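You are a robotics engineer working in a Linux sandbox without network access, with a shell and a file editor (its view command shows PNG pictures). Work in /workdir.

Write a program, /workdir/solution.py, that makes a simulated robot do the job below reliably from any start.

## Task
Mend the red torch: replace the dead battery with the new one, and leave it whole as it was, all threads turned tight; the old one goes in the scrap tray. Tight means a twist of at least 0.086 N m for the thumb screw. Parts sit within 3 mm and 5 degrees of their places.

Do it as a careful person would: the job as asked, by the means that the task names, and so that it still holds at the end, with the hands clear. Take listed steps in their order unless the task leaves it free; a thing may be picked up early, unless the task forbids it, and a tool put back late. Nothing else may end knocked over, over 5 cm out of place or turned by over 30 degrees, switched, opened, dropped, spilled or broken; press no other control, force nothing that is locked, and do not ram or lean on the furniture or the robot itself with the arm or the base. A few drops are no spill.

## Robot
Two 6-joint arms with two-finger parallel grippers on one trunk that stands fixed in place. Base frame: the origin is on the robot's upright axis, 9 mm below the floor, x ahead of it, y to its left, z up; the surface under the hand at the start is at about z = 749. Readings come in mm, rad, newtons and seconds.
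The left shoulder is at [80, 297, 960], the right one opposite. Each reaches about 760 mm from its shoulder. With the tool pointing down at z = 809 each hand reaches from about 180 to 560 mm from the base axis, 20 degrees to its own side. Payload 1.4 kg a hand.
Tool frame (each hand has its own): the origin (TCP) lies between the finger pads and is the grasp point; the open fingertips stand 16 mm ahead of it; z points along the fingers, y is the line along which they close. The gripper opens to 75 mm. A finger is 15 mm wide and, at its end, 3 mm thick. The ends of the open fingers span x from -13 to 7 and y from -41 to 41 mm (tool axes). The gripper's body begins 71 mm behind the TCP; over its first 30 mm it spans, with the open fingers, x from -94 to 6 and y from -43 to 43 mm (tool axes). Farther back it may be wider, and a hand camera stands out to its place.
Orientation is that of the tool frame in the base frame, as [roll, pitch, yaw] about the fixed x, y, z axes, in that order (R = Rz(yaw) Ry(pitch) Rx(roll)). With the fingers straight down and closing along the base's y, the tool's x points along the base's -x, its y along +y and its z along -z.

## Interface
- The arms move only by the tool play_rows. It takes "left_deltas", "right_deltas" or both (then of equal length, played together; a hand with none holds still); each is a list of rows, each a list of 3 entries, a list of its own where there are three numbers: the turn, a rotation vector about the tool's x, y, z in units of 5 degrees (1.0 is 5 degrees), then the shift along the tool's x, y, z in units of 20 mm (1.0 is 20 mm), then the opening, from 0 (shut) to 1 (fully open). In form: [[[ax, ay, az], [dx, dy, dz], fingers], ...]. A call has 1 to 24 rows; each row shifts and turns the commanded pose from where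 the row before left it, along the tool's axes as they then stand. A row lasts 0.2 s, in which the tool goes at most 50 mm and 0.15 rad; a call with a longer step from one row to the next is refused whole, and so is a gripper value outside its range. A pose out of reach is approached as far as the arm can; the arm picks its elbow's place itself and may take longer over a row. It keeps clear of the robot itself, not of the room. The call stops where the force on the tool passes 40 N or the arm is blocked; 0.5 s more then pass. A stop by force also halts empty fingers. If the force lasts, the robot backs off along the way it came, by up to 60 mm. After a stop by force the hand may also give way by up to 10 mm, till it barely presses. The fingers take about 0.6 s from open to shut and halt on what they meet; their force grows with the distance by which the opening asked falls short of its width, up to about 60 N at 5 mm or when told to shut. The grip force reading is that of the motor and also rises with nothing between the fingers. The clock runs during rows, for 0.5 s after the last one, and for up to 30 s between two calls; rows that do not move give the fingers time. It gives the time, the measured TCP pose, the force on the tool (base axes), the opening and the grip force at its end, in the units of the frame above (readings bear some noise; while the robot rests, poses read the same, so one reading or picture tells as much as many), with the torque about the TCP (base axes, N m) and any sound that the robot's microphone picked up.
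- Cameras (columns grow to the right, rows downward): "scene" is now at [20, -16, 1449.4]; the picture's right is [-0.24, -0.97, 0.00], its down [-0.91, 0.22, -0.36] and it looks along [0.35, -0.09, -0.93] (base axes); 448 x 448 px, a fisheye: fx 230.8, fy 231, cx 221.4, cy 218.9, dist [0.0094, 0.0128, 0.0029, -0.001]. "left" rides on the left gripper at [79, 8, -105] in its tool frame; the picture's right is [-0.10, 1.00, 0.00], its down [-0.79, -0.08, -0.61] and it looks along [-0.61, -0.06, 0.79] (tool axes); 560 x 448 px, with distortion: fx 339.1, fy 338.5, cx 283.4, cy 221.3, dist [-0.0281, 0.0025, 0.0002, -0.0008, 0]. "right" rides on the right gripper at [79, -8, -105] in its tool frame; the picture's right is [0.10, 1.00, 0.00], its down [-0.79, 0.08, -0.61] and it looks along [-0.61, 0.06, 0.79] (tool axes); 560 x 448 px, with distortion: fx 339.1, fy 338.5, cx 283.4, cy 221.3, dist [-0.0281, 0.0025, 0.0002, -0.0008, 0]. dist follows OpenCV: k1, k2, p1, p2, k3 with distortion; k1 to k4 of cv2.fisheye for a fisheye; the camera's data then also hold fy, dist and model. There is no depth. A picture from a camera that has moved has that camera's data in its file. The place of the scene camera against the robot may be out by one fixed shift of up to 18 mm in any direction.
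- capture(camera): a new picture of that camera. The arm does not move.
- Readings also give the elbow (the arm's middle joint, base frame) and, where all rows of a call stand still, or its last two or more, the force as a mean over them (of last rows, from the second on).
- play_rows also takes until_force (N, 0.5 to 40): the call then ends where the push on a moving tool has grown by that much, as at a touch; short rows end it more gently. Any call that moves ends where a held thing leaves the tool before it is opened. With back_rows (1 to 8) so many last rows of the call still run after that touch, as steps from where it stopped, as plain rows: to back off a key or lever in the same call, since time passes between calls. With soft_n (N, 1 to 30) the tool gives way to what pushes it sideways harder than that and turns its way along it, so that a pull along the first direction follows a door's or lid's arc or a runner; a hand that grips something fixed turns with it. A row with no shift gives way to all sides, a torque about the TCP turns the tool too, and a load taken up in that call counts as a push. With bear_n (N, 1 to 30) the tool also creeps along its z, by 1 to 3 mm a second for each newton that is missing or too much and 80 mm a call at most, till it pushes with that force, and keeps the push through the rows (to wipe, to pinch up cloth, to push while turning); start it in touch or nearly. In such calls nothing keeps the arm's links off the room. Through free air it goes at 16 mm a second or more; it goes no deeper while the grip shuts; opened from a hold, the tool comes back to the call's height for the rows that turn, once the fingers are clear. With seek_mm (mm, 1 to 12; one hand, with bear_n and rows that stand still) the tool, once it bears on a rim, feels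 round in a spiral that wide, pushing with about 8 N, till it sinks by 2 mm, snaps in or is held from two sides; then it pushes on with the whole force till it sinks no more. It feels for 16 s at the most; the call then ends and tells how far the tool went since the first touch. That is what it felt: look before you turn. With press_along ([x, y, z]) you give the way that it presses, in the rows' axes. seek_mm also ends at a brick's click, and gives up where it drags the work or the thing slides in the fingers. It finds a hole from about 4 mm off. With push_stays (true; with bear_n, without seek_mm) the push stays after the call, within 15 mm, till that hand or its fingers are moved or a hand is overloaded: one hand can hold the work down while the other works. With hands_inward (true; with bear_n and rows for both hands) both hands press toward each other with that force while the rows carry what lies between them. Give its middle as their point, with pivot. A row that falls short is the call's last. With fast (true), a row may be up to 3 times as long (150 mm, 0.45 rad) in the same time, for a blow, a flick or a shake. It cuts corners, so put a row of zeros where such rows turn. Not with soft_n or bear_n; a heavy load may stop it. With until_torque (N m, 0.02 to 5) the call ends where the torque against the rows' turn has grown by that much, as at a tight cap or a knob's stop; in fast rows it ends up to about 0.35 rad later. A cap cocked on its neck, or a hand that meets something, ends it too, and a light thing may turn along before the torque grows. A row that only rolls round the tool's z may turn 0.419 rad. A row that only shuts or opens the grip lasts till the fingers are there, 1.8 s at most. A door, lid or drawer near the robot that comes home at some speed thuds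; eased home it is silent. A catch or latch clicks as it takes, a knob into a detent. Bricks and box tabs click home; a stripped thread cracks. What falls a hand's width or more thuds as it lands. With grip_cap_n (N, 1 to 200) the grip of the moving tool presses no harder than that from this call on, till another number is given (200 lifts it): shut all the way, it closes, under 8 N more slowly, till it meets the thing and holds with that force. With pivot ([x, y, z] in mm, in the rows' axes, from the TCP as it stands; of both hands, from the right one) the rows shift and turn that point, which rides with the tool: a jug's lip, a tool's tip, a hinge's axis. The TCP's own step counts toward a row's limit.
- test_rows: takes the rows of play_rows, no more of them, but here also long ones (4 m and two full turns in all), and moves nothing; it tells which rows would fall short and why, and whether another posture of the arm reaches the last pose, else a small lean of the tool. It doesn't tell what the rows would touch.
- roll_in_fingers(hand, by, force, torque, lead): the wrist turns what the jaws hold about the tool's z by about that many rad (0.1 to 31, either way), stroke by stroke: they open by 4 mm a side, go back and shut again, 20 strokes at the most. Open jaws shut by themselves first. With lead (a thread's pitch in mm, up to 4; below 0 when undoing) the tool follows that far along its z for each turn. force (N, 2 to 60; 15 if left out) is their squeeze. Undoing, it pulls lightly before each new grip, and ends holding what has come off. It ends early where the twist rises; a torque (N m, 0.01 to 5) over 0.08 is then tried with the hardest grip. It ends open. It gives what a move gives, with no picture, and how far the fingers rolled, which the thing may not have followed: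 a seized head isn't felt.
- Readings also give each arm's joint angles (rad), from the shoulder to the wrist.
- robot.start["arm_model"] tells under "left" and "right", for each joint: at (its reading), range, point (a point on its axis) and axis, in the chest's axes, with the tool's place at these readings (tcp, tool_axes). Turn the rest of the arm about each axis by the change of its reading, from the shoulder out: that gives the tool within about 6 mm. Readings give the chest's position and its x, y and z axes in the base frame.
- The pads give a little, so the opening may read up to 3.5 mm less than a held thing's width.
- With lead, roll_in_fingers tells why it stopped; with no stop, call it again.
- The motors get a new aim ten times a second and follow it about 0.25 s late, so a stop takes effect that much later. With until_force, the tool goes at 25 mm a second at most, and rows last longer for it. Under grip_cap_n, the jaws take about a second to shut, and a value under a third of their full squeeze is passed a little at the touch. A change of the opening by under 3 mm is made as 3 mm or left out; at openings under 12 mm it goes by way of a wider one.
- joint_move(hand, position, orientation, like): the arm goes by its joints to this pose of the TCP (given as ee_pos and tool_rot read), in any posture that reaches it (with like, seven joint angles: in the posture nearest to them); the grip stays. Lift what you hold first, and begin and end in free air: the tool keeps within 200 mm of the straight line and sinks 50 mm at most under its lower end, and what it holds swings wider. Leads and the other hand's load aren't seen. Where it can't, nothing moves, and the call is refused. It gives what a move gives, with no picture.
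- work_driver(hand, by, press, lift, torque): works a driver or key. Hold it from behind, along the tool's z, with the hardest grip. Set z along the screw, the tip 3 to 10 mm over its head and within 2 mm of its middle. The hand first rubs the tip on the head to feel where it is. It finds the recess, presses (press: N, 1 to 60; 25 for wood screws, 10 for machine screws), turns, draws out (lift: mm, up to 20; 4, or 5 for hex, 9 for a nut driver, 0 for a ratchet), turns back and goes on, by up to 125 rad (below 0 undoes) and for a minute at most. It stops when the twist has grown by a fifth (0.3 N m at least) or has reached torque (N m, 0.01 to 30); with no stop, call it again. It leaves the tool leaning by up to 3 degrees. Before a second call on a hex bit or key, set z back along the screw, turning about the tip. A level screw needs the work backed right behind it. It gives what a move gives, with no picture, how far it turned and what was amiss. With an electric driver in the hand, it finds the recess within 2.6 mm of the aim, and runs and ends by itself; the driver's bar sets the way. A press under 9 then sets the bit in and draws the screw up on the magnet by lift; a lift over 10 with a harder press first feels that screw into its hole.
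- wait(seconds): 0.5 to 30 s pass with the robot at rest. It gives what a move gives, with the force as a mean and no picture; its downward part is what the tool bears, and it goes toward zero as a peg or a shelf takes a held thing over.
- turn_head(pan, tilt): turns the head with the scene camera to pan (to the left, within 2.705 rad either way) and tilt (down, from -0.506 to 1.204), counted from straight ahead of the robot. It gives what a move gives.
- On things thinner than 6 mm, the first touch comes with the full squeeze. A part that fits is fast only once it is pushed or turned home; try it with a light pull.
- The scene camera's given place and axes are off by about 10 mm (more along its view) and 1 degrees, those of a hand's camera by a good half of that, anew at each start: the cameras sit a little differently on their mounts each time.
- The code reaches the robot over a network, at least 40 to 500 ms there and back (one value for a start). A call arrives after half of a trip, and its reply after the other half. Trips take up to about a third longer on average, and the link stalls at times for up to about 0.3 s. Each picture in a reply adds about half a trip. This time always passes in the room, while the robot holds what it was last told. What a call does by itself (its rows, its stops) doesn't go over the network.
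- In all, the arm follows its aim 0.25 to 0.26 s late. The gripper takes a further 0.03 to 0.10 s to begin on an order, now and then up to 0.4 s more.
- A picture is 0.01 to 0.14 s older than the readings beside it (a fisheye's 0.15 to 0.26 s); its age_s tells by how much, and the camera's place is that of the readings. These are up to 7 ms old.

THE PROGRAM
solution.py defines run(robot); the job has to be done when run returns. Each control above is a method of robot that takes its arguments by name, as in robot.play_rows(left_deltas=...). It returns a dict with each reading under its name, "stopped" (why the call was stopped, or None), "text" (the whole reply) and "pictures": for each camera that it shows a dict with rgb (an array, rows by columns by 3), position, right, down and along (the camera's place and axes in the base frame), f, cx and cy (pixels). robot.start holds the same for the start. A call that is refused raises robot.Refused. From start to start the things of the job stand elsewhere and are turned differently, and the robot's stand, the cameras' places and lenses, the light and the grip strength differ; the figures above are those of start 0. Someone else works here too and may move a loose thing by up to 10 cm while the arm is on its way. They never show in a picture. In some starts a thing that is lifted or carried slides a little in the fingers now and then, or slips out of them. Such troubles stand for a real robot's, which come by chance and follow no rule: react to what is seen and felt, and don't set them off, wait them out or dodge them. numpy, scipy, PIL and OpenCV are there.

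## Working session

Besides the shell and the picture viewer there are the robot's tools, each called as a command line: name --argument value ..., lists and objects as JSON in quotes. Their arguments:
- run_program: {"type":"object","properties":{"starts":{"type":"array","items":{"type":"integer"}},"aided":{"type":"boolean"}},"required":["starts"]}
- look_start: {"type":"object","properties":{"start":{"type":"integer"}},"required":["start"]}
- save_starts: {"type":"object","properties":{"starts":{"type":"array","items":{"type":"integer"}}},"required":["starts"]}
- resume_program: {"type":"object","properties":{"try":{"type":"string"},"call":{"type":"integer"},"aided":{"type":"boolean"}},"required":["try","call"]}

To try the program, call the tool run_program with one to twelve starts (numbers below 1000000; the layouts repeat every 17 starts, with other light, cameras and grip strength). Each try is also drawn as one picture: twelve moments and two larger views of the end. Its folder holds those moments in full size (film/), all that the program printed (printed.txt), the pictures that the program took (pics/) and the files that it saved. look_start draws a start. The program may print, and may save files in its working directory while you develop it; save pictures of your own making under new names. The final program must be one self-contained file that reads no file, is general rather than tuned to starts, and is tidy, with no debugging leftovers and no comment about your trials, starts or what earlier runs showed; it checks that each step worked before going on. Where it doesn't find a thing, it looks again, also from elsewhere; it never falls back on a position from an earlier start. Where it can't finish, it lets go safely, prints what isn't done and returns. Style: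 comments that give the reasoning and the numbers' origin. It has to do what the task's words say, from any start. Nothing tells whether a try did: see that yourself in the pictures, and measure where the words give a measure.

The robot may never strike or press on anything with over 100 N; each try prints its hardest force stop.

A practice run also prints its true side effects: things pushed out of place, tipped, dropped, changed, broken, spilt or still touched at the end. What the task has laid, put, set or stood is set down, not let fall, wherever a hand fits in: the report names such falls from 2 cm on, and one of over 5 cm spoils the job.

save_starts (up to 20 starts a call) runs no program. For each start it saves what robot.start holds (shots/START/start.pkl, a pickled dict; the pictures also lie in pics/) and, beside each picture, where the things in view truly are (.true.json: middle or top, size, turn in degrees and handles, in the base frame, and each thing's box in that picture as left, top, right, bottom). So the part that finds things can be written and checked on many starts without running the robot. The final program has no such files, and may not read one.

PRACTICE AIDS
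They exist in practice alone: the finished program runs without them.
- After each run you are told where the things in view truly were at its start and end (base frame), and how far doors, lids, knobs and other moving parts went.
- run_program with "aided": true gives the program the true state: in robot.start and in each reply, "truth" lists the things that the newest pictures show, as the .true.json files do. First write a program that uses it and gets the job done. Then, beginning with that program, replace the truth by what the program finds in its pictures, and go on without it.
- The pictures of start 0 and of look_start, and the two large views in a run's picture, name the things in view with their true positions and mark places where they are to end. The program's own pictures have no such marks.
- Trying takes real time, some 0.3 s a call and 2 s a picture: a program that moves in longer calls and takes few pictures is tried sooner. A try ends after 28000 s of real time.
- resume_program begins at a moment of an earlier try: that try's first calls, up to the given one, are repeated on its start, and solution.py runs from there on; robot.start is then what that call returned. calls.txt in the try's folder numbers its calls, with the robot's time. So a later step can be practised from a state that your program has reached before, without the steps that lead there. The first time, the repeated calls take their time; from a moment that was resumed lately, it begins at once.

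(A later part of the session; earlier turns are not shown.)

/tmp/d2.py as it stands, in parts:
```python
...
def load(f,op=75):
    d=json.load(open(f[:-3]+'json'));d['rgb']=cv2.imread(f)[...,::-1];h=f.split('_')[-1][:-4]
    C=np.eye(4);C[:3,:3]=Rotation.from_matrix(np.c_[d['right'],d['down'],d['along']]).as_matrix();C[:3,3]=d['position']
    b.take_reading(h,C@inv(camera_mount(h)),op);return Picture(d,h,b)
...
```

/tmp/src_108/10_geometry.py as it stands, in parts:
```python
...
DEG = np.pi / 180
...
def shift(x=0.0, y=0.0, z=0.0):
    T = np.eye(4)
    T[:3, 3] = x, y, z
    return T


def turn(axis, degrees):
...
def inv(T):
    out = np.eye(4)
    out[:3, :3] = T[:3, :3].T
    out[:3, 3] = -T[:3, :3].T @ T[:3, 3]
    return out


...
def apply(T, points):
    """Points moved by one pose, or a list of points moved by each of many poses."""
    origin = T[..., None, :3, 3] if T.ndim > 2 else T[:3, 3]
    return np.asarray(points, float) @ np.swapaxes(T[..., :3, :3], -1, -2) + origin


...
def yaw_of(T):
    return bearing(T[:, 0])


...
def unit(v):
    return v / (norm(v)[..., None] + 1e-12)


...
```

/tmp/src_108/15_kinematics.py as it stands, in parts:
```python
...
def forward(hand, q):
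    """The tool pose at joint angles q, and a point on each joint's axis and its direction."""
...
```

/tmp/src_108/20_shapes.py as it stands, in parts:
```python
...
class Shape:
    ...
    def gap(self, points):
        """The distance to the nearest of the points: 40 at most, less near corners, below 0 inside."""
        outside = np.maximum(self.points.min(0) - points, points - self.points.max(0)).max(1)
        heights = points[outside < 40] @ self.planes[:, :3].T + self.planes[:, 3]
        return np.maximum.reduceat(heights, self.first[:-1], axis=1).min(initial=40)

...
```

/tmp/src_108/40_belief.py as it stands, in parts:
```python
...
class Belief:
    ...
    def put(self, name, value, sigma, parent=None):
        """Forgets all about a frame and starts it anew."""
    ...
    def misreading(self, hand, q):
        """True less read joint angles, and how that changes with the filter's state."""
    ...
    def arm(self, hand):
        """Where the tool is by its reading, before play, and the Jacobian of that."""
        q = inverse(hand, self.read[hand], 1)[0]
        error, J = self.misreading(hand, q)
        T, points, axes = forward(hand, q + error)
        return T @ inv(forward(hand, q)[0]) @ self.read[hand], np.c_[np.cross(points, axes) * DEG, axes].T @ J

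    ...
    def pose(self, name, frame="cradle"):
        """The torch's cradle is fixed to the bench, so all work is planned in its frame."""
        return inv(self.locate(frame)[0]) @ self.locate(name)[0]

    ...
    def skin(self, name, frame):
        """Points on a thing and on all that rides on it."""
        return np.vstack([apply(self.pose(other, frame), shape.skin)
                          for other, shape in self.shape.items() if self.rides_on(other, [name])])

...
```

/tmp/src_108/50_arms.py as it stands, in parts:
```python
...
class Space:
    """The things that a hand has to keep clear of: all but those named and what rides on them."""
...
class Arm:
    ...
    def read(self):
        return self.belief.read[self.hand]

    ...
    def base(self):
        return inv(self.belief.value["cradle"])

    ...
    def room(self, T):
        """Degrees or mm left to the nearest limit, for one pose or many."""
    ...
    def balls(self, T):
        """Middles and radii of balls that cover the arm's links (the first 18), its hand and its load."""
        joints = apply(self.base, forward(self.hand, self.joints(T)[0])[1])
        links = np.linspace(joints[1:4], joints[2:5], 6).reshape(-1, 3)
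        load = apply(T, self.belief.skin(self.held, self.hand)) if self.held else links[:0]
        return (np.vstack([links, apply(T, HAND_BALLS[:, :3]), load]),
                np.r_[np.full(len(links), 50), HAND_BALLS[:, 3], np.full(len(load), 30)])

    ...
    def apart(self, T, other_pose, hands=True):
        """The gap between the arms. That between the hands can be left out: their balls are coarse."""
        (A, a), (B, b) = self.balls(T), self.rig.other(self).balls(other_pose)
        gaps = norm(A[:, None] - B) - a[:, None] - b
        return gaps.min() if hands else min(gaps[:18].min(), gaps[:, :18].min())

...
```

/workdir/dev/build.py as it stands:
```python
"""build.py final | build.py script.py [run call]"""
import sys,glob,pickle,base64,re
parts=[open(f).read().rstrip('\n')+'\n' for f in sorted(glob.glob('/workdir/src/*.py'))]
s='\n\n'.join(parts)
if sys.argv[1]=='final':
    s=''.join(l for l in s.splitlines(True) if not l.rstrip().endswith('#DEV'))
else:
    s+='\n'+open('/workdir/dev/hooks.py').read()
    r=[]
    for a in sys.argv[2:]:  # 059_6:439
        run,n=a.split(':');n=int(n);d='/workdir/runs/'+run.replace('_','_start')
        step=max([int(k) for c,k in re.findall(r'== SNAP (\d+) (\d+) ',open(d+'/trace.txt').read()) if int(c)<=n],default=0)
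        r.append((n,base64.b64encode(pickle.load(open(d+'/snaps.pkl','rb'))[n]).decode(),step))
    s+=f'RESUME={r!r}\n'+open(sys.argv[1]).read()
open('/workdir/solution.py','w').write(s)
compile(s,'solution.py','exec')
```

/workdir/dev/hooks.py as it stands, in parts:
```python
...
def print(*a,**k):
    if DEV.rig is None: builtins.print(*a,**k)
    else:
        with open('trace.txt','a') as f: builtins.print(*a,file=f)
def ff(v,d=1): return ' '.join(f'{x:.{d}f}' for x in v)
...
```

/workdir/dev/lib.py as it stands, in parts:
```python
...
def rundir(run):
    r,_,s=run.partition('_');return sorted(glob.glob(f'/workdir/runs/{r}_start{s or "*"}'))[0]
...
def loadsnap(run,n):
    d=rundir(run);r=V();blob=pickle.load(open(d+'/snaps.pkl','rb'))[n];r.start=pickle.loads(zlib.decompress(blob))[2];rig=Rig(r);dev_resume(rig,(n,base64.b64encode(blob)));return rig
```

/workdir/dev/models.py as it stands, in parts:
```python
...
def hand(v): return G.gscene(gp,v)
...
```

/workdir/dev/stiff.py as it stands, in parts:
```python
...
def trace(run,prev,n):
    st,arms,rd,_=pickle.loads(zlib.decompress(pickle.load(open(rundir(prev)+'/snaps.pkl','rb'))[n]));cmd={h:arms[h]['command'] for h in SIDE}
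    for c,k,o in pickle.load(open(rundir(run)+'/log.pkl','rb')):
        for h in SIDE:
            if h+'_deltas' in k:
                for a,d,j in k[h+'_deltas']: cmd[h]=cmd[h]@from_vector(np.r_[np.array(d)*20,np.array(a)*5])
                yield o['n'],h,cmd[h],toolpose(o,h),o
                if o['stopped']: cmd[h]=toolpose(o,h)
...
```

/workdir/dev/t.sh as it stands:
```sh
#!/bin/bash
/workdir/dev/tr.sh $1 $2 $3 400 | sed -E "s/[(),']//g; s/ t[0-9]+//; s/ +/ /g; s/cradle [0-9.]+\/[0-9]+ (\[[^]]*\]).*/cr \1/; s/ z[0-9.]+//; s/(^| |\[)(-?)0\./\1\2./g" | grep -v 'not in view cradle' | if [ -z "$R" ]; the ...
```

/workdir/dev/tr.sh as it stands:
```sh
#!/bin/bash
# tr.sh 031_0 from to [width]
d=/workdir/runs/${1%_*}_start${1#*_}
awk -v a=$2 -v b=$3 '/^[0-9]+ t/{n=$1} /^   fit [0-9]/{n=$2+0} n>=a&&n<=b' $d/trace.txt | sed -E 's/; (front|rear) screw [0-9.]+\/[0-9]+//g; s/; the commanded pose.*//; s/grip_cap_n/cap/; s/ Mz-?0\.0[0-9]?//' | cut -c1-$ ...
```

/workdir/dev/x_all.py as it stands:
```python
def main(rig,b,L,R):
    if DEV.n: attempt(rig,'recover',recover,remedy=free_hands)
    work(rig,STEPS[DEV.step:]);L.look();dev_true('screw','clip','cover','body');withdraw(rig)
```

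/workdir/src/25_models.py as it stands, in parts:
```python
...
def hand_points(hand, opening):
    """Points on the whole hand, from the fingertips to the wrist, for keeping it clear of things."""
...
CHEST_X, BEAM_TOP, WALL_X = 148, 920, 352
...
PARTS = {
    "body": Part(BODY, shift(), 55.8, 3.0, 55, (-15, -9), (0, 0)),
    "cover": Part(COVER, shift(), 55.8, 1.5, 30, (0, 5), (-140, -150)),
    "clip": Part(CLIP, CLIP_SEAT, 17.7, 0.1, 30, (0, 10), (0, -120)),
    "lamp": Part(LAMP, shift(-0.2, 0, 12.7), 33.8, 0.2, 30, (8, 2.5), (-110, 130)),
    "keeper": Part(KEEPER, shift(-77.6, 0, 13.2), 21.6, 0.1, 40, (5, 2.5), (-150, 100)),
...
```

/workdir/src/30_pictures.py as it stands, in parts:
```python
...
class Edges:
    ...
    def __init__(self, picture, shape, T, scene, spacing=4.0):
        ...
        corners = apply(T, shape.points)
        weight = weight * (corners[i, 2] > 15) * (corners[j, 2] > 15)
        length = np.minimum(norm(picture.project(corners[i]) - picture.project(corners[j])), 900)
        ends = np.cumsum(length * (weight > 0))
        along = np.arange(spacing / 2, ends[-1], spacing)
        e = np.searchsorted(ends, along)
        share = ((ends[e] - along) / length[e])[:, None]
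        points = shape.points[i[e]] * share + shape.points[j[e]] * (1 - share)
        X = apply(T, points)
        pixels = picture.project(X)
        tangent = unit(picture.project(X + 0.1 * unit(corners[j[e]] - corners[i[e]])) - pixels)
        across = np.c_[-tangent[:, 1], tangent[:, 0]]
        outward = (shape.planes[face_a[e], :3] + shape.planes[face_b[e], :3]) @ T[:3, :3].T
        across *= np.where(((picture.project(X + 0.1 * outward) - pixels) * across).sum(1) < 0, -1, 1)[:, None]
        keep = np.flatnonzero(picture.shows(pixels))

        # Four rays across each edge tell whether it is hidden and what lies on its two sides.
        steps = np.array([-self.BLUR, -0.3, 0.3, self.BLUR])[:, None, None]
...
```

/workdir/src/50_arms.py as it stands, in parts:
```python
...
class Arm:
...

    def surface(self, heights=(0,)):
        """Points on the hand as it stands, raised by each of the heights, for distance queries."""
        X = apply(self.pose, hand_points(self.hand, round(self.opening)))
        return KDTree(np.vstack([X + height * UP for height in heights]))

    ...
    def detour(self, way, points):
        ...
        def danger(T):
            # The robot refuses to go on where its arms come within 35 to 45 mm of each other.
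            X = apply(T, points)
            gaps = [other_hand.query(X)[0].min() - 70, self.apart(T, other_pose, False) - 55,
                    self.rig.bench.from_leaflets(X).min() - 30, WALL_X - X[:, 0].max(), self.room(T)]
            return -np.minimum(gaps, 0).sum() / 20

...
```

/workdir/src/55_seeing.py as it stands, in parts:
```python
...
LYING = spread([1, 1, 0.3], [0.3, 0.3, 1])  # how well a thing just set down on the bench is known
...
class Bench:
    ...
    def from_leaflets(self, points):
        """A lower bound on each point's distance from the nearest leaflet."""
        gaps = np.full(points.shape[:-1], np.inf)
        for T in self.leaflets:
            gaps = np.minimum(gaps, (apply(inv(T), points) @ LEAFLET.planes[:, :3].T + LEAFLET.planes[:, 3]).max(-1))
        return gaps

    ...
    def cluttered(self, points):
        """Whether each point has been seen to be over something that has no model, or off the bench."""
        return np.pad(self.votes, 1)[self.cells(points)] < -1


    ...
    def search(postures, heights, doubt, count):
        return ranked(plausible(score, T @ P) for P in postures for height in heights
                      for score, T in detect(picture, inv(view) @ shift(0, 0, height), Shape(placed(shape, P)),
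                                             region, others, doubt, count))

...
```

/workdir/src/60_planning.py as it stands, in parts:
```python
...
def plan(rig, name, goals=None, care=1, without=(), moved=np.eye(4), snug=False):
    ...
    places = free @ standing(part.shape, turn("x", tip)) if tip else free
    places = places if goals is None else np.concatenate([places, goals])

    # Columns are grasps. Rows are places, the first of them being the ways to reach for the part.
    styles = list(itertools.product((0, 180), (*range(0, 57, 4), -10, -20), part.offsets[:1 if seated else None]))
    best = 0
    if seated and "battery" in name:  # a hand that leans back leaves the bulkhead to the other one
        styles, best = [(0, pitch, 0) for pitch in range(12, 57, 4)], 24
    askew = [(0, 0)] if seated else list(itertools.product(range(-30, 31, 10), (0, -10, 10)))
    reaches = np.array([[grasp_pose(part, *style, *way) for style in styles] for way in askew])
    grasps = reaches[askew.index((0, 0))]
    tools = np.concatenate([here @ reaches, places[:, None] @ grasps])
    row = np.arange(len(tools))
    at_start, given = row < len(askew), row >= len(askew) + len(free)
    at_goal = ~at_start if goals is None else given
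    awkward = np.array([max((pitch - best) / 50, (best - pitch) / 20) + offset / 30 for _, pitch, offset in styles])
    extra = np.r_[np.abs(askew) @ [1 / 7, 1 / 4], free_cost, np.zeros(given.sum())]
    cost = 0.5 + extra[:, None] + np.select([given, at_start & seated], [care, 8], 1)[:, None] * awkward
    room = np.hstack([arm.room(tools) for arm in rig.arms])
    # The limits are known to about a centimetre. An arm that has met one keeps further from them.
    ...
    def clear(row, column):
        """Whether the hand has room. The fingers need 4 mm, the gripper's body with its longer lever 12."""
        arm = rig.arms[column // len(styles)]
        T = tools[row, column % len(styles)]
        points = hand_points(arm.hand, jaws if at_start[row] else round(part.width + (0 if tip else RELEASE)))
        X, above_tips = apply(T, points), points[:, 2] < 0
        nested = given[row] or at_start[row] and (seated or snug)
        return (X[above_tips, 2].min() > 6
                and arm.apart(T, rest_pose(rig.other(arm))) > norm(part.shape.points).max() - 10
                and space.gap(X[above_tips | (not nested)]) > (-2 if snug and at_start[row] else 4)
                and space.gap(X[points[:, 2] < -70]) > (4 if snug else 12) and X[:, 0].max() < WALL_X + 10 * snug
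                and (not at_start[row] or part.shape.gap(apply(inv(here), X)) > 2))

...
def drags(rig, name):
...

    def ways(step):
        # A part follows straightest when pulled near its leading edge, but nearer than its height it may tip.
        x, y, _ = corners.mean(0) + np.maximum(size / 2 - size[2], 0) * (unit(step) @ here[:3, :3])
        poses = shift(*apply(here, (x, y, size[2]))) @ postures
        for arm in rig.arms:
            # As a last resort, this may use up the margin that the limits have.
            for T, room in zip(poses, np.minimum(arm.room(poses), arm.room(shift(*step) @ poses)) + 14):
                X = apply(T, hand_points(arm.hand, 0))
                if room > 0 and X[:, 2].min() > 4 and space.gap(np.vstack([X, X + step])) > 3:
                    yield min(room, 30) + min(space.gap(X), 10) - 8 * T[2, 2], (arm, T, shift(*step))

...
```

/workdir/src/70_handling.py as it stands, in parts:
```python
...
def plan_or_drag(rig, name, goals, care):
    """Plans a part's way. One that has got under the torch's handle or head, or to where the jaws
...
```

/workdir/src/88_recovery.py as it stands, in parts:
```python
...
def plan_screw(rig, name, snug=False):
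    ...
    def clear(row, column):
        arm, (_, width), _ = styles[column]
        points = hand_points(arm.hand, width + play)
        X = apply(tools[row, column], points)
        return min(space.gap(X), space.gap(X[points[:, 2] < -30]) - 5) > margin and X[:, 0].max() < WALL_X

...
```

```bash
cd /workdir && cat > /tmp/d3.py <<'E'
exec(open('/workdir/dev/lib.py').read())
rig=loadsnap('110_1102',367);b=rig.belief;arm=rig.left
builtins.print([(ff(T[:2,3],0),round(yaw_of(T))) for T in rig.bench.leaflets], ff(arm.shoulder,0))
L=pickle.load(open(rundir('110_1102')+'/log.pkl','rb'))
for n,k,o in L:
    if o.get('n') in (360,362,367,372,373,378,380,383):
        q=np.delete(o['left_joint angles'],2)/DEG;T,P,A=forward('left',q+b.misreading('left',q)[0])
        builtins.print(o['n'],ff(q,0),'|',*[ff(p,0)+' |' for p in apply(arm.base,P)[2:]],'z',ff((arm.base@T)[:3,2],2),'cam',ff(apply(arm.base@T,(85,0,-125)),0),'room',round(arm.room(arm.base@T)),round(Space(rig,[]).gap(apply(arm.base@T,hand_points('left',0)))))
E
python3 /tmp/d3.py | tail -9; dev/t.sh 110_1102 378 400 150 | grep -v "^ *fit" | head -30; cat src/15*.py | sed -n '1,45p'; grep -c "leant on" runs/*/trace.txt | grep -v ":0"
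```

```text
[('100 180', 15), ('-580 264', 0)] -366 -85 223
360 19 42 129 63 109 -102 | -192 -5 423 | -104 36 190 | -157 12 145 | -157 12 145 | z -0.82 -0.00 -0.57 cam -191 141 121 room -10 24
362 19 47 127 59 109 -102 | -177 2 408 | -101 37 170 | -154 13 125 | -154 13 125 | z -0.82 -0.00 -0.57 cam -188 142 100 room -6 9
367 22 49 121 63 103 -99 | -166 -6 401 | -74 31 170 | -128 10 124 | -128 10 124 | z -0.80 -0.06 -0.60 cam -169 136 98 room 5 13
372 14 44 105 77 85 17 | -193 12 418 | -39 99 238 | -85 73 186 | -85 73 186 | z -0.59 -0.41 -0.70 cam -168 -14 248 room 9 21
373 -5 38 117 67 86 74 | -247 50 433 | -142 169 236 | -175 132 181 | -175 132 181 | z -0.40 -0.53 -0.75 cam -118 9 183 room -9 22
378 -30 36 122 63 97 83 | -316 80 438 | -272 223 236 | -286 178 179 | -286 178 179 | z -0.32 -0.56 -0.76 cam -187 91 148 room -10 30
380 -30 41 122 58 97 83 | -310 98 424 | -271 224 210 | -285 179 152 | -285 179 152 | z -0.32 -0.56 -0.76 cam -187 92 121 room -8 3
383 -30 41 121 57 97 83 | -311 99 423 | -272 225 208 | -285 181 150 | -285 181 150 | z -0.32 -0.55 -0.77 cam -187 94 118 room -6 -1
378 L8 tip[-306.5 53.7 40.9] push[.3 1.3 1.8] o0.0 g0 
380 L3 tip[-304.6 55.0 12.7] push[-.1 .6 .9] o0.0 g0 
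381 L1 tip[-306.4 54.3 13.6] push[.2 .5 .7] o0.0 g0 
382 L1 tip[-304.7 55.7 13.7] push[-.1 .0 .1] o0.0 g0 
383 L2 tip[-305.4 58.3 9.8] push[.0 -1.4 -5.2] o0.0 g0 
384 L12 tip[-244.8 21.0 9.9] push[.9 -1.3 -4.6] o0.0 g0 
385 L1 tip[-245.5 19.5 20.0] push[.2 -.4 -.8] o0.0 g0 
386 L2 tip[-244.9 21.9 58.7] push[.1 -.7 -1.0] o0.0 g0 
 true side lamp -263.8 20.5 4.0 yaw 10 tilt 0 0 9
 > plan lamp left 0 -20 0 -10 -10 -3 5 -3 -0
388 L20 tip[-258.0 20.8 42.6] push[.5 .2 1.3] o44.4 g0 
390 L2 tip[-259.4 19.6 16.5] push[.1 -.0 .3] o44.4 g0 
392 L2 tip[-258.4 20.6 5.8] push[-.4 -.1 -1.4] o44.4 g0 
393 L1 tip[-258.2 20.2 5.9] push[-.5 -.1 -1.7] o44.4 g0 
394 L1 tip[-258.2 20.0 5.8] push[-.5 -.0 -1.6] o44.4 g0 
395 L1 tip[-258.2 20.0 5.8] push[-.5 -.0 -1.6] o44.4 g0 
396 L2 cap=30 tip[-258.9 20.6 5.2] push[.2 -.1 -.5] o33.6 g26 
397 L1 tip[-257.1 21.2 22.3] push[1.1 .2 3.4] o33.6 g26 
398 L24 tip[7.7 2.6 85.2] push[-.2 .1 -.2] o33.6 g26 
399 L2 tip[12.1 -3.3 87.4] push[-.2 -.1 .7] o33.6 g26 
# ---------------------------------------------------------------------------------------------
# Arm kinematics. Link lengths and joint ranges are those of robot.start["arm_model"].
# ---------------------------------------------------------------------------------------------

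SIDE = {"left": 1, "right": -1}
WRIST = np.array([-44.0, 0.0, -166.33])  # where the last two axes meet, in the tool frame
UPPER_ARM, FOREARM, FOREARM_BEND = 264.0, np.hypot(245, 60), np.arctan2(60, 245) / DEG
JOINT_LOW = np.array([-148, -88, FOREARM_BEND + 3, -88, 2, -118])
JOINT_HIGH = np.array([173, 118, 150, 88, 178, 118])  # the elbow stops before the hand meets the shoulder
STIFFNESS = np.array([80, 80, 80, 10, 10, 10]) * DEG  # N m per degree, measured under known loads
FRICTION = np.array([0.1, 0.27, 0.15, 0.12, 0.16, 0.17])  # degrees by which a joint stops short
LEAST_BEND = 17  # a straighter elbow gains only 5 mm of reach and is read up to 12 degrees wrong
FULL_OPENING = 75.0
TIP = 16.0  # the fingertips stand this far ahead of the TCP


def shoulder(hand):
    return np.array([60.0, 300.0 * SIDE[hand], 960.0])


def pointing(yaw, pitch=0.0, roll=0.0):
    """The tool pointing down, its camera looking toward 'yaw', the fingers swung that way by 'pitch'."""
    return turn("z", yaw) @ turn("y", -pitch) @ turn("x", roll) @ turn("y", 180)


def forward(hand, q):
    """The tool pose at joint angles q, and a point on each joint's axis and its direction."""
    s = SIDE[hand]
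    chain = ((shoulder(hand), "z", -s, 0), ((20, 0, 0), "y", 1, 0), ((0, 0, UPPER_ARM), "y", 1, 90),
             ((245, 0, 60), "y", 1, 90), ((0, 0, -74), "x", s, 90), ((0, 0, 0), "z", s, 0))
    T, points, axes = np.eye(4), [], []
    for (link, axis, sign, zero), angle in zip(chain, q):
        T = T @ shift(*link) @ turn(axis, sign * (angle - zero))
        points.append(T[:3, 3])
        axes.append(sign * T[:3, "xyz".index(axis)])
    return T @ shift(*WRIST) @ turn("y", 180), np.array(points), np.array(axes)


def inverse(hand, T, least_bend=0.0):
    """Joint angles for one tool pose or many, and the mm by which the arm could stretch further.
    Where that is below 0, the angles bring the wrist as near as it gets."""
    s, R = SIDE[hand], T[..., :3, :3]
    x, y, z = np.moveaxis(R @ WRIST + T[..., :3, 3] - shoulder(hand), -1, 0)
    azimuth = np.arctan2(y, x)
    cos, sin = np.cos(azimuth)[..., None], np.sin(azimuth)[..., None]
runs/027_start0/trace.txt:1
runs/028_start0/trace.txt:1
runs/058_start11/trace.txt:5
runs/058_start3/trace.txt:2
runs/058_start5/trace.txt:3
runs/068_start106/trace.txt:2
runs/110_start1102/trace.txt:7
```

```bash
cd /workdir && sed -n '/    def gap/,/^$/p' src/20*.py; sed -n '/^def ring/,/^$/p' src/*.py; grep -n "KEEPER =" -A2 src/25*.py; grep -n "SNAP" runs/110_start1102/trace.txt | sed -n '8,13p'; python3 dev/build.py dev/x_all.py; ls dev
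```

```text
    def gap(self, points):
        """The distance to the nearest of the points: 40 at most, less near corners, below 0 inside."""
        outside = np.maximum(self.points.min(0) - points, points - self.points.max(0)).max(1)
        heights = points[outside < 40] @ self.planes[:, :3].T + self.planes[:, 3]
        return np.maximum.reduceat(heights, self.first[:-1], axis=1).min(initial=40)

def ring(radius, corners=24):
    a = (np.arange(corners) + 0.5) * 2 * np.pi / corners
    # The corners stand out a little, so that the polygon straddles the circle.
    return radius * (1 + (np.pi / corners) ** 2 / 3) * np.c_[np.cos(a), np.sin(a)]

115:KEEPER = Shape([box(18.1 * BOTH, 11 * BOTH, (0, 9.2), DARK, 1, 0.5),
116-                post(-11.3, 0, 2.8, (8, 9.3), UNSURE, 0, corners=12)])  # the hole for its peg
117-BATTERY = battery_shape(YELLOW)
394:== SNAP 301 8 new battery (708 s)
442:== SNAP 335 9 keeper on (769 s)
469:== SNAP 350 trouble (800 s)
498:== SNAP 367 trouble (845 s)
510:== SNAP 373 trouble (861 s)
573:== SNAP 416 10 side lamp back (950 s)
G.pkl
ba.py
ba2.py
build.py
cal.py
cal2.py
cal3.py
clip.py
cmdchk.py
creep.py
det.py
dry.py
drystands.py
ed.py
ends.py
f0.py
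fall.sh
fallen.py
fit_block.py
fit_grip.py
fit_holes.py
fit_in.py
fit_torch.py
fit_tray.py
gather.py
grid.py
grip.json
hand.py
hand2.py
hooks.py
in.json
ins.py
kin0.py
kin1.py
kin2.py
lag.py
lib.py
lib0.py
lib1.py
lint.py
list.py
loose.py
m.png
m2.png
m_left0.png
m_left1.png
m_right0.png
m_right1.png
m_scene0.png
m_scene1.png
models.py
mont.py
msg.py
ortho.py
ov0.py
park.py
pics.py
propbench.py
q.py
reach.py
replay.py
respot.py
respot_diff.py
scr.py
sits.py
sm.sh
sounds.py
spotbench.py
stands.py
stiff.py
stray.py
t.py
t.sh
torch.json
tr.sh
tw.py
txt.py
votes.pkl
x.py
x0.py
x_all.py
x_cal.py
x_drag.py
x_drop.py
x_one.py
x_open.py
x_stick.py
```

```bash
cd /workdir && python3 - <<'E'
import glob,cv2,numpy as np
f=sorted(glob.glob('runs/110_start1102/film/*'));print([x.split('/')[-1] for x in f])
E
```

```text
['00_0s.png', '01_47s.png', '02_95s.png', '03_134s.png', '04_215s.png', '05_296s.png', '06_464s.png', '07_643s.png', '08_793s.png', '09_931s.png', '10_1146s.png', '11_1291s.png']
```

```bash
cd /workdir && rm -rf /tmp/src_110 && cp -r src /tmp/src_110 && PYTHONPATH=. python3 - <<'E'
from dev.ed import *
sub('50','''    def surface(self, heights=(0,)):''','''    def links(self, T):
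        """Points on the arm down to the wrist, whose motor hangs low when the hand leans back."""
        middles, radii = self.balls(T)
        directions = unit(np.array([way for way in itertools.product((-1.0, 0, 1), repeat=3) if any(way)]))
        return np.vstack([middle + radius * directions for middle, radius in zip(middles[:19], radii)])

    def surface(self, heights=(0,)):''')
sub('50','''            gaps = [other_hand.query(X)[0].min() - 70, self.apart(T, other_pose, False) - 55,
                    self.rig.bench.from_leaflets(X).min() - 30, WALL_X - X[:, 0].max(), self.room(T)]''',
'''            gaps = [other_hand.query(X)[0].min() - 70, self.apart(T, other_pose, False) - 55, self.room(T),
                    self.rig.bench.from_leaflets(np.vstack([X, self.links(T)])).min() - 30, WALL_X - X[:, 0].max()]''')
sub('50','''            X = apply(T, points)
            lowest =''','''            X = np.vstack([apply(T, points), self.links(T)])
            lowest =''')
sub('60','''    askew = [(0, 0)] if seated else list(itertools.product(range(-30, 31, 10), (0, -10, 10)))
''','''    askew = [(0, 0)] if seated else list(itertools.product(range(-30, 31, 10), (0, -10, 10)))
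    if part.shape.points[:, 2].max() < 10:  # jaws that are both rolled and well askew pass over a thin part
        askew = [(skew, roll) for skew, roll in askew if abs(skew) <= 10 or not roll]
''')
sub('60','''        return (X[above_tips, 2].min() > 6
''','''        return (X[above_tips, 2].min() > 6 and space.gap(arm.links(T)) > 4
''')
sub('60','''                if room > 0 and X[:, 2].min() > 4 and space.gap(np.vstack([X, X + step])) > 3:
''','''                if room > 0 and X[:, 2].min() > 4 and sweeps_clear(X, step) and sweeps_clear(arm.links(T), step):
''')
sub('60','''    def ways(step):
''','''    def sweeps_clear(X, step):
        return space.gap(np.vstack([X, X + step])) > 3

    def ways(step):
''')
sub('88','''        return min(space.gap(X), space.gap(X[points[:, 2] < -30]) - 5) > margin and X[:, 0].max() < WALL_X''',
'''        upper = np.vstack([X[points[:, 2] < -30], arm.links(tools[row, column])])
        return min(space.gap(X), space.gap(upper) - 5) > margin and X[:, 0].max() < WALL_X''')
E
cat dev/dry.py | head -30; cat dev/stray.py | head -40
```

```text
"""kinematic dry run of the whole job: python3 dev/dry.py [shift seed] [starts]"""
exec(open('/workdir/dev/lib.py').read())
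SEED=int(sys.argv[1]);starts=[int(a) for a in sys.argv[2:]] or [0,170,1,2,3,4,5,6,176,7,8,9,179,213,10,180,11,12,13,14,184,15,16,220]
class G: pass
def dev_say(*a):
    if a[0]=='hold': G.hold.append(round(a[1]))
    if os.environ.get('V'): builtins.print(*a,flush=True)
def dev_true(*a): pass
def check(arm):
    b=arm.belief;T=arm.pose;H=hand_points(arm.hand,round(arm.opening));X=apply(T,H);L=apply(T,b.skin(arm.held,arm.hand)) if arm.held else X[:0];A=np.vstack([X,L])
    for k,v in (('leaf',arm.rig.bench.from_leaflets(A).min()),('wall',370-A[:,0].max()),('room',arm.room(T)),('links',arm.apart(T,arm.rig.other(arm).pose,False)),('apart',norm((T-arm.rig.other(arm).pose)[:3,3])-300),('body',Space(arm.rig,[arm.hand]).gap(X[H[:,2]<-10]))):
        if G.step==1 and k in('room','wall'): continue
        if k=='apart':
            if v>0 or 'travel' not in [f.name for f in traceback.extract_stack()]: continue
            o=arm.rig.other(arm);v=norm(X[:,None]-apply(o.pose,hand_points(o.hand,round(o.opening)))).min()
        if v<G.worst.get(k,(1e9,))[0]: G.worst[k]=(v,G.step,arm.hand[0]+'/'+[f.name for f in traceback.extract_stack() if f.name not in('check','drive','<lambda>','move','press','settle')][-1][:8])
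    if os.environ.get('W')==str(G.step)+arm.hand[0] and 'travel' in [f.name for f in traceback.extract_stack()]:
        o=arm.rig.other(arm);builtins.print(ff(T[:3,3],0),'z',ff(T[:3,2],1),'wrist',ff(apply(T,WRIST),0),'other',ff(o.pose[:3,3],0),ff(apply(o.pose,WRIST),0),'d',round(norm(X[:,None]-apply(o.pose,hand_points(o.hand,round(o.opening)))).min()),'room',round(arm.room(T)),'leaf',round(min(99,arm.rig.bench.from_leaflets(A).min())),'q',ff(arm.joints(T)[0],0))
    if os.environ.get('B'):
        for n,sh in b.shape.items():
            if not b.rides_on(n,[arm.hand]) and (g:=sh.gap(apply(inv(b.pose(n)),X[H[:,2]<-10])))<3: builtins.print(G.step,arm.hand,n,round(g,1),ff(T[:3,3],0),ff(b.pose(n)[:3,3],0))
        if G.step>1 and arm.room(T)<-14: builtins.print(G.step,arm.hand,'room',ff(T[:3,3],0),'q',ff(arm.joints(T)[0],0),round(arm.joints(T)[1]),ff(apply(b.value['cradle']@T,HAND_BALLS[:,:3])[:,0]-HAND_BALLS[:,3],0))
def drive(self,points,**o):
    for T,push,jaws in points:
        q=self.aim(T,-self.belief.load[self.hand]*UP)
        if jaws is not None: self.jaws=jaws
        for P in line(self.read,forward(self.hand,q)[0],25,8):
            self.belief.read[self.hand]=self.command=P
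            if not self.held: self.belief.opening[self.hand]=self.jaws
exec(open('/workdir/dev/lib.py').read())
def cases():
    for s in (820,823,826,829,831,834):
        tr=open(rundir(f'103_{s}')+'/trace.txt').read().split('dropped')
        for part in tr[1:]:
            ns=[int(n) for n in re.findall(r'fit (\d+)[lr] [^\n]*cradle[^\n]*\n(?=    true|\d+ t\d+ [LR]\d+  |\d+ t\d+ [LR]joint|== )',part)]
            xyz=np.array(part.split('\n')[0].split()[2:],float)
            vs=[v for v in views(f'103_{s}',ns) if v.b.opening[v.h]>70]
            for v in vs:
                b=v.b
                for n in SCREWS:
                    if b.parent[n]=='cradle': del b.shape[n]
                DEV.verbose=False;b.fit(v.pic,['cradle','block','body','cover','clip'])
                yield s,part.split()[0],xyz,v
TRUE={820:[(-102,131),(-141,47)],823:[(-182,97),(-136,44)],826:[(-184,94),(-137,3)],829:[(-101,51),(-167,-29)],831:[(-63,74),(-171,48)],834:[(-110,61),(-189,58)]}
if __name__=='__main__':
    STRAY=Shape(placed(SCREW,shift(-22.5,0,8.85)@turn('y',90)))
    for s,w,xyz,v in cases():
        if w!='rear': continue
        b=v.b;view=b.pose(v.pic.camera);others=b.scene(view);out=[];t=time.time()
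        for tag,P in (('-',np.eye(4)),('^',standing(STRAY,turn('y',90))),('v',standing(STRAY,turn('y',-90)))):
            out+=[(sc,tag,view@T) for sc,T in detect(v.pic,inv(view),Shape(placed(STRAY,P)),xyz[:2,None]+130*BOTH,others,spread([3,3,1],[1,5,5]),6)]
        builtins.print(s,v.i,v.h[0],' '.join(f"{'*' if norm(np.array(TRUE[s])-T[:2,3]).min()<6 else ''}{tag}{sc:.2f}({T[0,3]:.0f},{T[1,3]:.0f})" for sc,tag,T in ranked(out)[:4]),f'{time.time()-t:.0f}s')
```

```bash
cd /workdir && (time python3 dev/dry.py 0 0 1 2 3 4 5 6 7 8 9 10 11 12 13 14 15 16 > /tmp/dry_new.txt) 2>&1 | grep real; SRC=/tmp/src_110 python3 dev/dry.py 0 0 1 2 3 4 5 6 7 8 9 10 11 12 13 14 15 16 > /tmp/dry_old.txt; diff <(sort /tmp/dry_old.txt) <(sort /tmp/dry_new.txt) | cut -c1-230 | head -20; wc -l /tmp/dry_new.txt
```

```text
real	7m0.974s
Still running in the background as job /tmp/bash_jobs.1000/f1f3d95c886a (pid 29454).
```

```bash
cat /tmp/bash_jobs.1000/f1f3d95c886a/stdout; head -3 /tmp/dry_new.txt | cut -c1-250; cd /workdir; head -40 dev/loose.py | cut -c1-220
```

```text
real	7m0.974s
17 /tmp/dry_new.txt
0 cL-32,11 lL-10,13 kL-20,3 nR2,-13 h[15, 15] 
1 cL-2,-15 lL-10,13 kL-2,13 nR-20,-1 h[15, 15] 
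2 cL-18,-7 lL-30,17 kL-10,-9 dL2,-13 nR-2,-17 h[15, 15] 
exec(open('/workdir/dev/lib.py').read())
import re
DEV.verbose=False
for d in sorted(glob.glob('/workdir/runs/0[67]*')):
    if not os.path.exists(d+'/trace.txt') or not os.path.exists(d+'/log.pkl'): continue
    t=open(d+'/trace.txt').read()
    ns=[int(a) for a in re.findall(r'fit (\d+)[lr] [\d.]+ NO z[\d.]+ cradle.*\n +fit \1[lr] [\d.]+ z[\d.]+ cradle',t)]
    if not ns: continue
    run=os.path.basename(d).replace('start','')
    try: V_=views(run,ns)
    except Exception as e: print(run,'x');continue
    for v in V_:
        b=v.b;names=["cradle","block"]+[n for n in ("body","cover","clip",*SCREWS) if b.rides_on(n,["body"])]
        held=[n for n in b.shape if b.parent[n]==v.h]
        T0=b.pose(v.h);b.loosen(v.h,spread(6,1));s=b.fit(v.pic,names,0.55)
        print(run,v.i,v.h[0],held,round(s,2),'moved',ff((b.pose(v.h)-T0)[:3,3]),'sig',ff(b.sigma(v.h,'cradle')[:3]),'|',ff(b.sigma('cradle',v.h)[:3]),'at',ff(T0[:3,3],0))
```

```bash
cd /workdir && grep -h "SNAP" runs/110_start1100/trace.txt | head -12 | tr '\n' ';'; cat > dev/moved.py <<'E'
"""can a part that has been moved by up to 10 cm still be planned for? python3 dev/moved.py SEED COUNT RUN..."""
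exec(open('/workdir/dev/lib.py').read())
import multiprocessing
def dev_say(*a): pass
def case(job):
    run,n,name,seed=job;rig=loadsnap(run,n);b=rig.belief;rng=np.random.default_rng(seed);P=b.pose(name);sp=Space(rig,[name]);D=[]
    for _ in range(50):
        a=rng.uniform(0,360);d=rng.uniform(60,100);T=shift(d*np.cos(a*DEG),d*np.sin(a*DEG))@P@turn('z',rng.uniform(-20,20));b.put(name,T,LYING,'cradle')
        X=b.skin(name,'cradle')
        if sp.gap(X)>3 and min(b.shape[name].gap(apply(inv(T)@inv(Q),s.skin)) for s,Q in sp.things)>3 and rig.bench.cluttered(X).mean()<0.1: break
    else: return ''
    def drag(name,arm,T,step): D.append(arm.hand[0]);b.put(name,step@b.pose(name),LYING,'cradle')
    globals()['drag']=drag;t=time.time()
    try: m=plan_or_drag(rig,name,[b.pose('body')@PARTS[name].seat],10);r='ok %d'%len(m)
    except Trouble as e: r='FAIL'
    return f"{r} {''.join(D) or '-'} {run} {n} {name} seed {seed} from {ff(P[:2,3],0)} to {ff(T[:2,3],0)} yaw {yaw_of(T):.0f} base {ff((b.value['cradle']@T)[:2,3],0)} {time.time()-t:.0f}s"
if __name__=='__main__':
    jobs=[];k=int(sys.argv[1])
    for run in sys.argv[3:]:
        t=open(rundir(run)+'/trace.txt').read()
        for step,name in ((7,'new battery'),(8,'keeper'),(9,'lamp'),(10,'cover')):
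            m=re.search(rf'== SNAP (\d+) {step} ',t)
            for _ in range(int(sys.argv[2])): k+=1;jobs.append((run,int(m[1]),name,k))
    with multiprocessing.Pool(2) as p:
        for r in p.imap_unordered(case,jobs): builtins.print('##',r,flush=True)
E
grep -n "fetch(" src/87*.py src/85*.py; (OMP_NUM_THREADS=1 timeout 1500 python3 dev/moved.py 0 6 110_{1100..1110} 110_902 | grep --line-buffered "^##" > /tmp/moved.txt)
```

```text
== SNAP 24 1 torch, the tray and the new battery (91 s);== SNAP 97 2 front screw out (294 s);== SNAP 165 3 rear screw out (476 s);== SNAP 184 4 cover off (528 s);== SNAP 201 5 side lamp out (557 s);== SNAP 223 6 battery's keeper off (596 s);== SNAP 254 7 dead battery in the scrap tray (683 s);== SNAP 307 8 new battery (779 s);== SNAP 342 9 keeper on (833 s);== SNAP 366 10 side lamp back (869 s);== SNAP 393 11 cover back (936 s);== SNAP 434 12 handle's clip on (1205 s);src/87_closing.py:30:    fitting = Fitting(fetch(rig, name, [rig.belief.pose("body") @ seat], 8, unseat).arm, "body", seat)
src/87_closing.py:122:    arm = fetch(rig, name, [belief.pose("body") @ CLIP_SEAT], 8).arm
src/85_opening.py:130:    move = fetch(rig, name, unseat=unseat)
src/85_opening.py:148:        move = fetch(rig, name, tray_places(belief), unseat=unseat_battery)
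```

```bash
cd /workdir && awk '{print $2,$3,$4}' /tmp/moved.txt | sed 's/110_.*//' | sort | uniq -c; grep FAIL /tmp/moved.txt | cut -c1-140; grep -v " - " /tmp/moved.txt | grep -v FAIL | cut -c1-140 | head -20
```

```text
      7 FAIL - 
    147 ok 1 -
     32 ok 1 l
     82 ok 2 -
      8 ok 2 l
      9 ok 2 r
      3 ok 3 -
## FAIL - 110_1101 435 cover seed 45 from -202 -109 to -275 -145 yaw -20 base 166 137 2s
## FAIL - 110_1101 435 cover seed 47 from -202 -109 to -289 -140 yaw -26 base 159 150 2s
## FAIL - 110_1103 461 cover seed 94 from -221 -109 to -309 -147 yaw -37 base 162 134 2s
## FAIL - 110_1103 461 cover seed 95 from -221 -109 to -315 -134 yaw -41 base 165 148 2s
## FAIL - 110_1105 266 new battery seed 126 from 267 0 to 365 4 yaw -84 base 663 -195 1s
## FAIL - 110_1110 343 keeper seed 248 from -181 30 to -231 -43 yaw -33 base 179 294 1s
## FAIL - 110_1110 343 keeper seed 251 from -181 30 to -271 -0 yaw -26 base 176 352 1s
## ok 1 l 110_1100 342 lamp seed 14 from -101 150 to -65 85 yaw 8 base 425 236 4s
## ok 1 l 110_1100 342 lamp seed 16 from -101 150 to -35 84 yaw -18 base 445 213 4s
## ok 2 r 110_1101 306 new battery seed 29 from 221 126 to 297 151 yaw 46 base 792 -22 2s
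## ok 1 l 110_1101 407 lamp seed 37 from -100 132 to -121 63 yaw -3 base 421 189 3s
## ok 1 l 110_1101 407 lamp seed 42 from -100 132 to -120 72 yaw 19 base 427 196 3s
## ok 1 l 110_1101 435 cover seed 43 from -202 -109 to -237 -160 yaw -49 base 185 101 3s
## ok 1 l 110_1102 335 lamp seed 62 from -279 169 to -349 112 yaw 41 base 205 434 2s
## ok 1 l 110_1102 335 lamp seed 61 from -279 169 to -343 233 yaw 37 base 291 520 2s
## ok 1 l 110_1102 335 lamp seed 66 from -279 169 to -335 113 yaw 44 base 216 426 2s
## ok 2 r 110_1103 335 new battery seed 73 from 221 -13 to 290 -20 yaw -36 base 708 -142 2s
## ok 2 r 110_1103 335 new battery seed 75 from 221 -13 to 236 51 yaw -10 base 710 -54 3s
## ok 2 r 110_1103 335 new battery seed 76 from 221 -13 to 181 42 yaw -35 base 662 -27 3s
## ok 2 r 110_1103 335 new battery seed 77 from 221 -13 to 184 50 yaw -21 base 669 -22 4s
## ok 2 r 110_1103 335 new battery seed 78 from 221 -13 to 231 83 yaw -32 base 727 -25 5s
## ok 1 l 110_1103 434 lamp seed 90 from -256 173 to -317 236 yaw 16 base 396 437 3s
## ok 1 l 110_1103 461 cover seed 92 from -221 -109 to -272 -147 yaw -36 base 190 111 4s
## ok 1 l 110_1103 461 cover seed 96 from -221 -109 to -233 -198 yaw -28 base 189 47 4s
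## ok 1 l 110_1104 302 keeper seed 103 from 2 130 to -24 194 yaw -13 base 543 306 2s
## ok 1 l 110_1104 302 keeper seed 104 from 2 130 to 55 184 yaw 10 base 599 248 2s
## ok 1 l 110_1104 302 keeper seed 108 from 2 130 to 55 63 yaw -15 base 525 154 2s
```

```bash
cd /workdir && cat dev/x_one.py; python3 dev/build.py dev/x_one.py 110_1102:335
```

```text
def main(rig,b,L,R):
    if DEV.n: attempt(rig,'recover',recover,remedy=free_hands)
    work(rig,STEPS[DEV.step:DEV.step+1]);L.look();dev_true('battery','keeper','lamp','cover','body')
```

resume_program --try "110_start1102" --call 335 --aided true

```text
start 1102: the program ran to its end; ended at 891 s after 54 calls; force stops 0; side effects: none; picture: runs/111_start1102/film.png
truly, at the start (base frame, mm): new battery middle [608.0, -30.0, 749.0], turned 146.0 degrees; case cover middle [401.0, 120.0, 793.0], turned -42.0 degrees; grip clip middle [407.0, 180.0, 777.0], turned -42.0 degrees; thumb screw middle [316.0, 178.0, 792.0], turned -42.0 degrees; thumb screw middle [421.0, 83.0, 792.0], turned -42.0 degrees; scrap tray top [453.0, -115.0, 738.0], turned -42.0 degrees; torch body middle [401.0, 120.0, 771.0], turned -42.0 degrees; scrap tray middle [453.0, -115.0, 746.0], turned -42.0 degrees; leaflet middle [631.0, 258.0, 866.0], turned -27.0 degrees
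truly, at the end (base frame, mm): new battery middle [371.0, 128.0, 772.0], turned -42.0 degrees; case cover middle [314.0, 25.0, 753.0], turned -42.0 degrees; battery keeper middle [338.0, 158.0, 792.0], turned -42.0 degrees; grip clip middle [321.0, 83.0, 745.0], turned -42.0 degrees; dead battery middle [454.0, -116.0, 753.0], turned -43.0 degrees; scrap tray top [453.0, -115.0, 738.0], turned -42.0 degrees; leaflet middle [631.0, 258.0, 866.0], turned -27.0 degrees; torch body middle [406.0, 117.0, 771.0], turned -42.0 degrees; scrap tray middle [453.0, -115.0, 746.0], turned -42.0 degrees
truly, parts that move: brown mailer tuck flap turns from 90 (shut) to 0 (open) degrees: -0 at the start, -0 to -0 on the way, -0 at the end; brown mailer lid turns from 90 (shut) to 0 (open) degrees: -0 at the start, -0 to -0 on the way, -0 at the end; brown mailer back wall turns from 90 (shut) to 0 (open) degrees: -0 at the start, -0 to -0 on the way, -0 at the end; brown mailer front wall turns from 90 (shut) to 0 (open) degrees: 0 at the start, 0 to 0 on the way, 0 at the end; brown mailer left lid wing turns from 90 (shut) to 0 (open) degrees: 0 at the start, 0 to 0 on the way, 0 at the end; brown mailer left back ear turns from 90 (shut) to 0 (open) degrees: 0 at the start, 0 to 0 on the way, 0 at the end; brown mailer right lid wing turns from 90 (shut) to 0 (open) degrees: 0 at the start, 0 to 0 on the way, 0 at the end
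353 the jaws didn't get hold of the lamp
355 the left arm is out of reach
385 the lamp is nowhere in sight
389 and can take the lamp from where it is to where it has to go
FAILED RuntimeError('too many')
```

```bash
cd /workdir && dev/t.sh 111_1102 338 392 170 | grep -v "^ *fit\|joint_move" | head -70
```

```text
 > slid 5.35
 > plan lamp left 0 0 0 0 0 18 5 0 0
340 L14 tip[-273.9 173.2 43.5] push[-.0 .1 -.3] o63.0 g0 
 spot lamp .32 [-172 185 -0 29 l0]
342 L7 tip[-295.6 140.3 136.5] push[.1 -.1 -.6] o75.0 g0 
 spot lamp .97 [-311 90 1 32 l0]
 > plan lamp left 0 -20 0 0 -10 -3 5 0 0
344 L7 tip[-305.4 94.7 41.9] push[.1 .1 .2] o44.0 g0 
346 L2 tip[-306.1 92.4 16.4] push[.2 -.0 -.1] o43.8 g0 
348 L2 tip[-307.4 92.4 15.9] push[-1.8 -1.6 -8.0] o44.0 g0 
349 L1 tip[-307.2 92.3 15.4] push[-1.8 -1.5 -7.5] Mz0.21 o43.8 g0 
350 L1 tip[-307.5 92.3 15.2] push[-1.6 -1.6 -7.2] Mz0.26 o43.8 g0 
351 L1 tip[-308.5 91.7 14.8] push[-1.3 -1.4 -6.7] Mz0.39 o43.8 g0 
352 L2 cap=30 tip[-308.9 87.1 10.4] push[.5 .7 -1.3] o0.4 g0 
353 L2 tip[-312.8 90.2 13.3] push[.7 -.3 -3.5] Mz0.47 o43.4 g0 
Trying to put the side lamp back: the jaws didnt get hold of the lamp.
 > at take_hold < fetch < bring_in < lay_in
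== SNAP 353 trouble 597 s
354 L2 tip[-315.0 93.3 15.4] push[.7 -1.0 -5.2] o51.2 g0 
Trying to put the side lamp back: the left arm is out of reach.
 > at play < grip < free_hands < recover
== SNAP 355 trouble 599 s
356 L2 tip[-316.5 96.9 16.0] push[3.1 2.1 8.5] o59.2 g0 
357 L2 tip[-314.6 94.8 55.0] push[2.3 2.1 7.2] o59.2 g0 
360 L9 tip[-253.1 175.4 219.1] push[-1.0 -1.0 4.1] o75.0 g0 
361 R20 tip[-183.9 21.1 115.1] push[-.2 .2 .1] o74.8 g0 
 spot lamp .63 [-329 125 3 -54 l0]
 spot lamp .79 [-331 111 -0 37 l12]
363 R20 tip[260.9 -359.3 225.7] push[.2 .4 -.4] o74.8 g0 
364 L12 tip[-30.5 96.2 128.7] push[-.4 -.0 3.6] o75.0 g0 
 spot lamp .40 [-32 57 17 0 l90]
 spot lamp .67 [-44 55 17 -2 l85]
366 L12 tip[-259.0 174.4 221.5] push[-.1 -.6 1.9] o75.0 g0 
367 R16 tip[7.7 22.7 116.7] push[-.1 .0 -.4] o74.8 g0 
 spot lamp .35 [-139 21 25 2 l90]
 spot lamp .69 [-56 96 25 -164 l57]
369 R17 tip[260.2 -359.0 222.5] push[-.4 -.0 1.2] o74.8 g0 
370 L20 tip[-32.3 -125.2 132.8] push[-.0 .4 2.0] o75.0 g0 
 spot lamp .50 [42 -261 0 90 l0]
 spot lamp .63 [-60 -94 38 -0 l103]
372 L20 tip[-259.6 175.0 223.3] push[.1 -.5 1.0] o75.0 g0 
373 R16 tip[5.9 -162.1 133.9] push[.3 -.1 .8] o74.8 g0 
 spot lamp .37 [-121 -156 17 132 l90]
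 spot lamp .75 [-3 -131 39 -0 l152]
375 R16 tip[259.8 -357.9 226.1] push[.2 .0 -.8] o74.8 g0 
376 L15 tip[127.8 87.8 115.4] push[-.2 .1 .6] o75.0 g0 
 spot lamp .54 [176 206 20 15 l90]
 spot lamp .71 [108 172 38 26 l115]
378 L15 tip[-258.5 174.8 224.1] push[-.2 -.2 .5] o75.0 g0 
379 R15 tip[181.6 17.0 116.0] push[-.2 -.5 .3] o74.8 g0 
 spot lamp .72 [58 178 3 15 l0]
 spot lamp .77 [59 170 7 -165 l4]
381 R6 tip[189.5 -161.8 133.9] push[.0 -.0 .7] o74.8 g0 
 spot lamp .39 [330 -253 0 -0 l0]
 spot lamp .60 [141 -145 50 91 l99]
383 R12 tip[261.9 -358.2 225.8] push[.4 .4 -1.2] o74.8 g0 
384 L19 tip[132.5 -121.8 122.4] push[-.2 .1 .4] o75.0 g0 
 spot lamp .39 [132 -262 -0 90 l0]
 spot lamp .61 [253 -120 48 90 l61]
Trying to put the side lamp back: the lamp is nowhere in sight.
 > at find < recover
== SNAP 385 trouble 1036 s
388 L11 tip[16.9 158.2 133.0] push[.1 -.0 .1] o75.0 g0 
 spot lamp .72 [192 210 17 14 l91]
 spot lamp .74 [190 208 28 18 l96]
 true torch body 5.7 15.6 37.0 yaw 0 tilt 0 1 72
Trying to put the side lamp back: no hand can take the lamp from where it is to where it has to go.
 > at plan < plan < plan_or_drag < reach_for < fetch < set_right < recover
== SNAP 389 trouble 1078 s
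dev_trouble:2877 < attempt:2783 < work:2790 < main:2894 < run:2888
```

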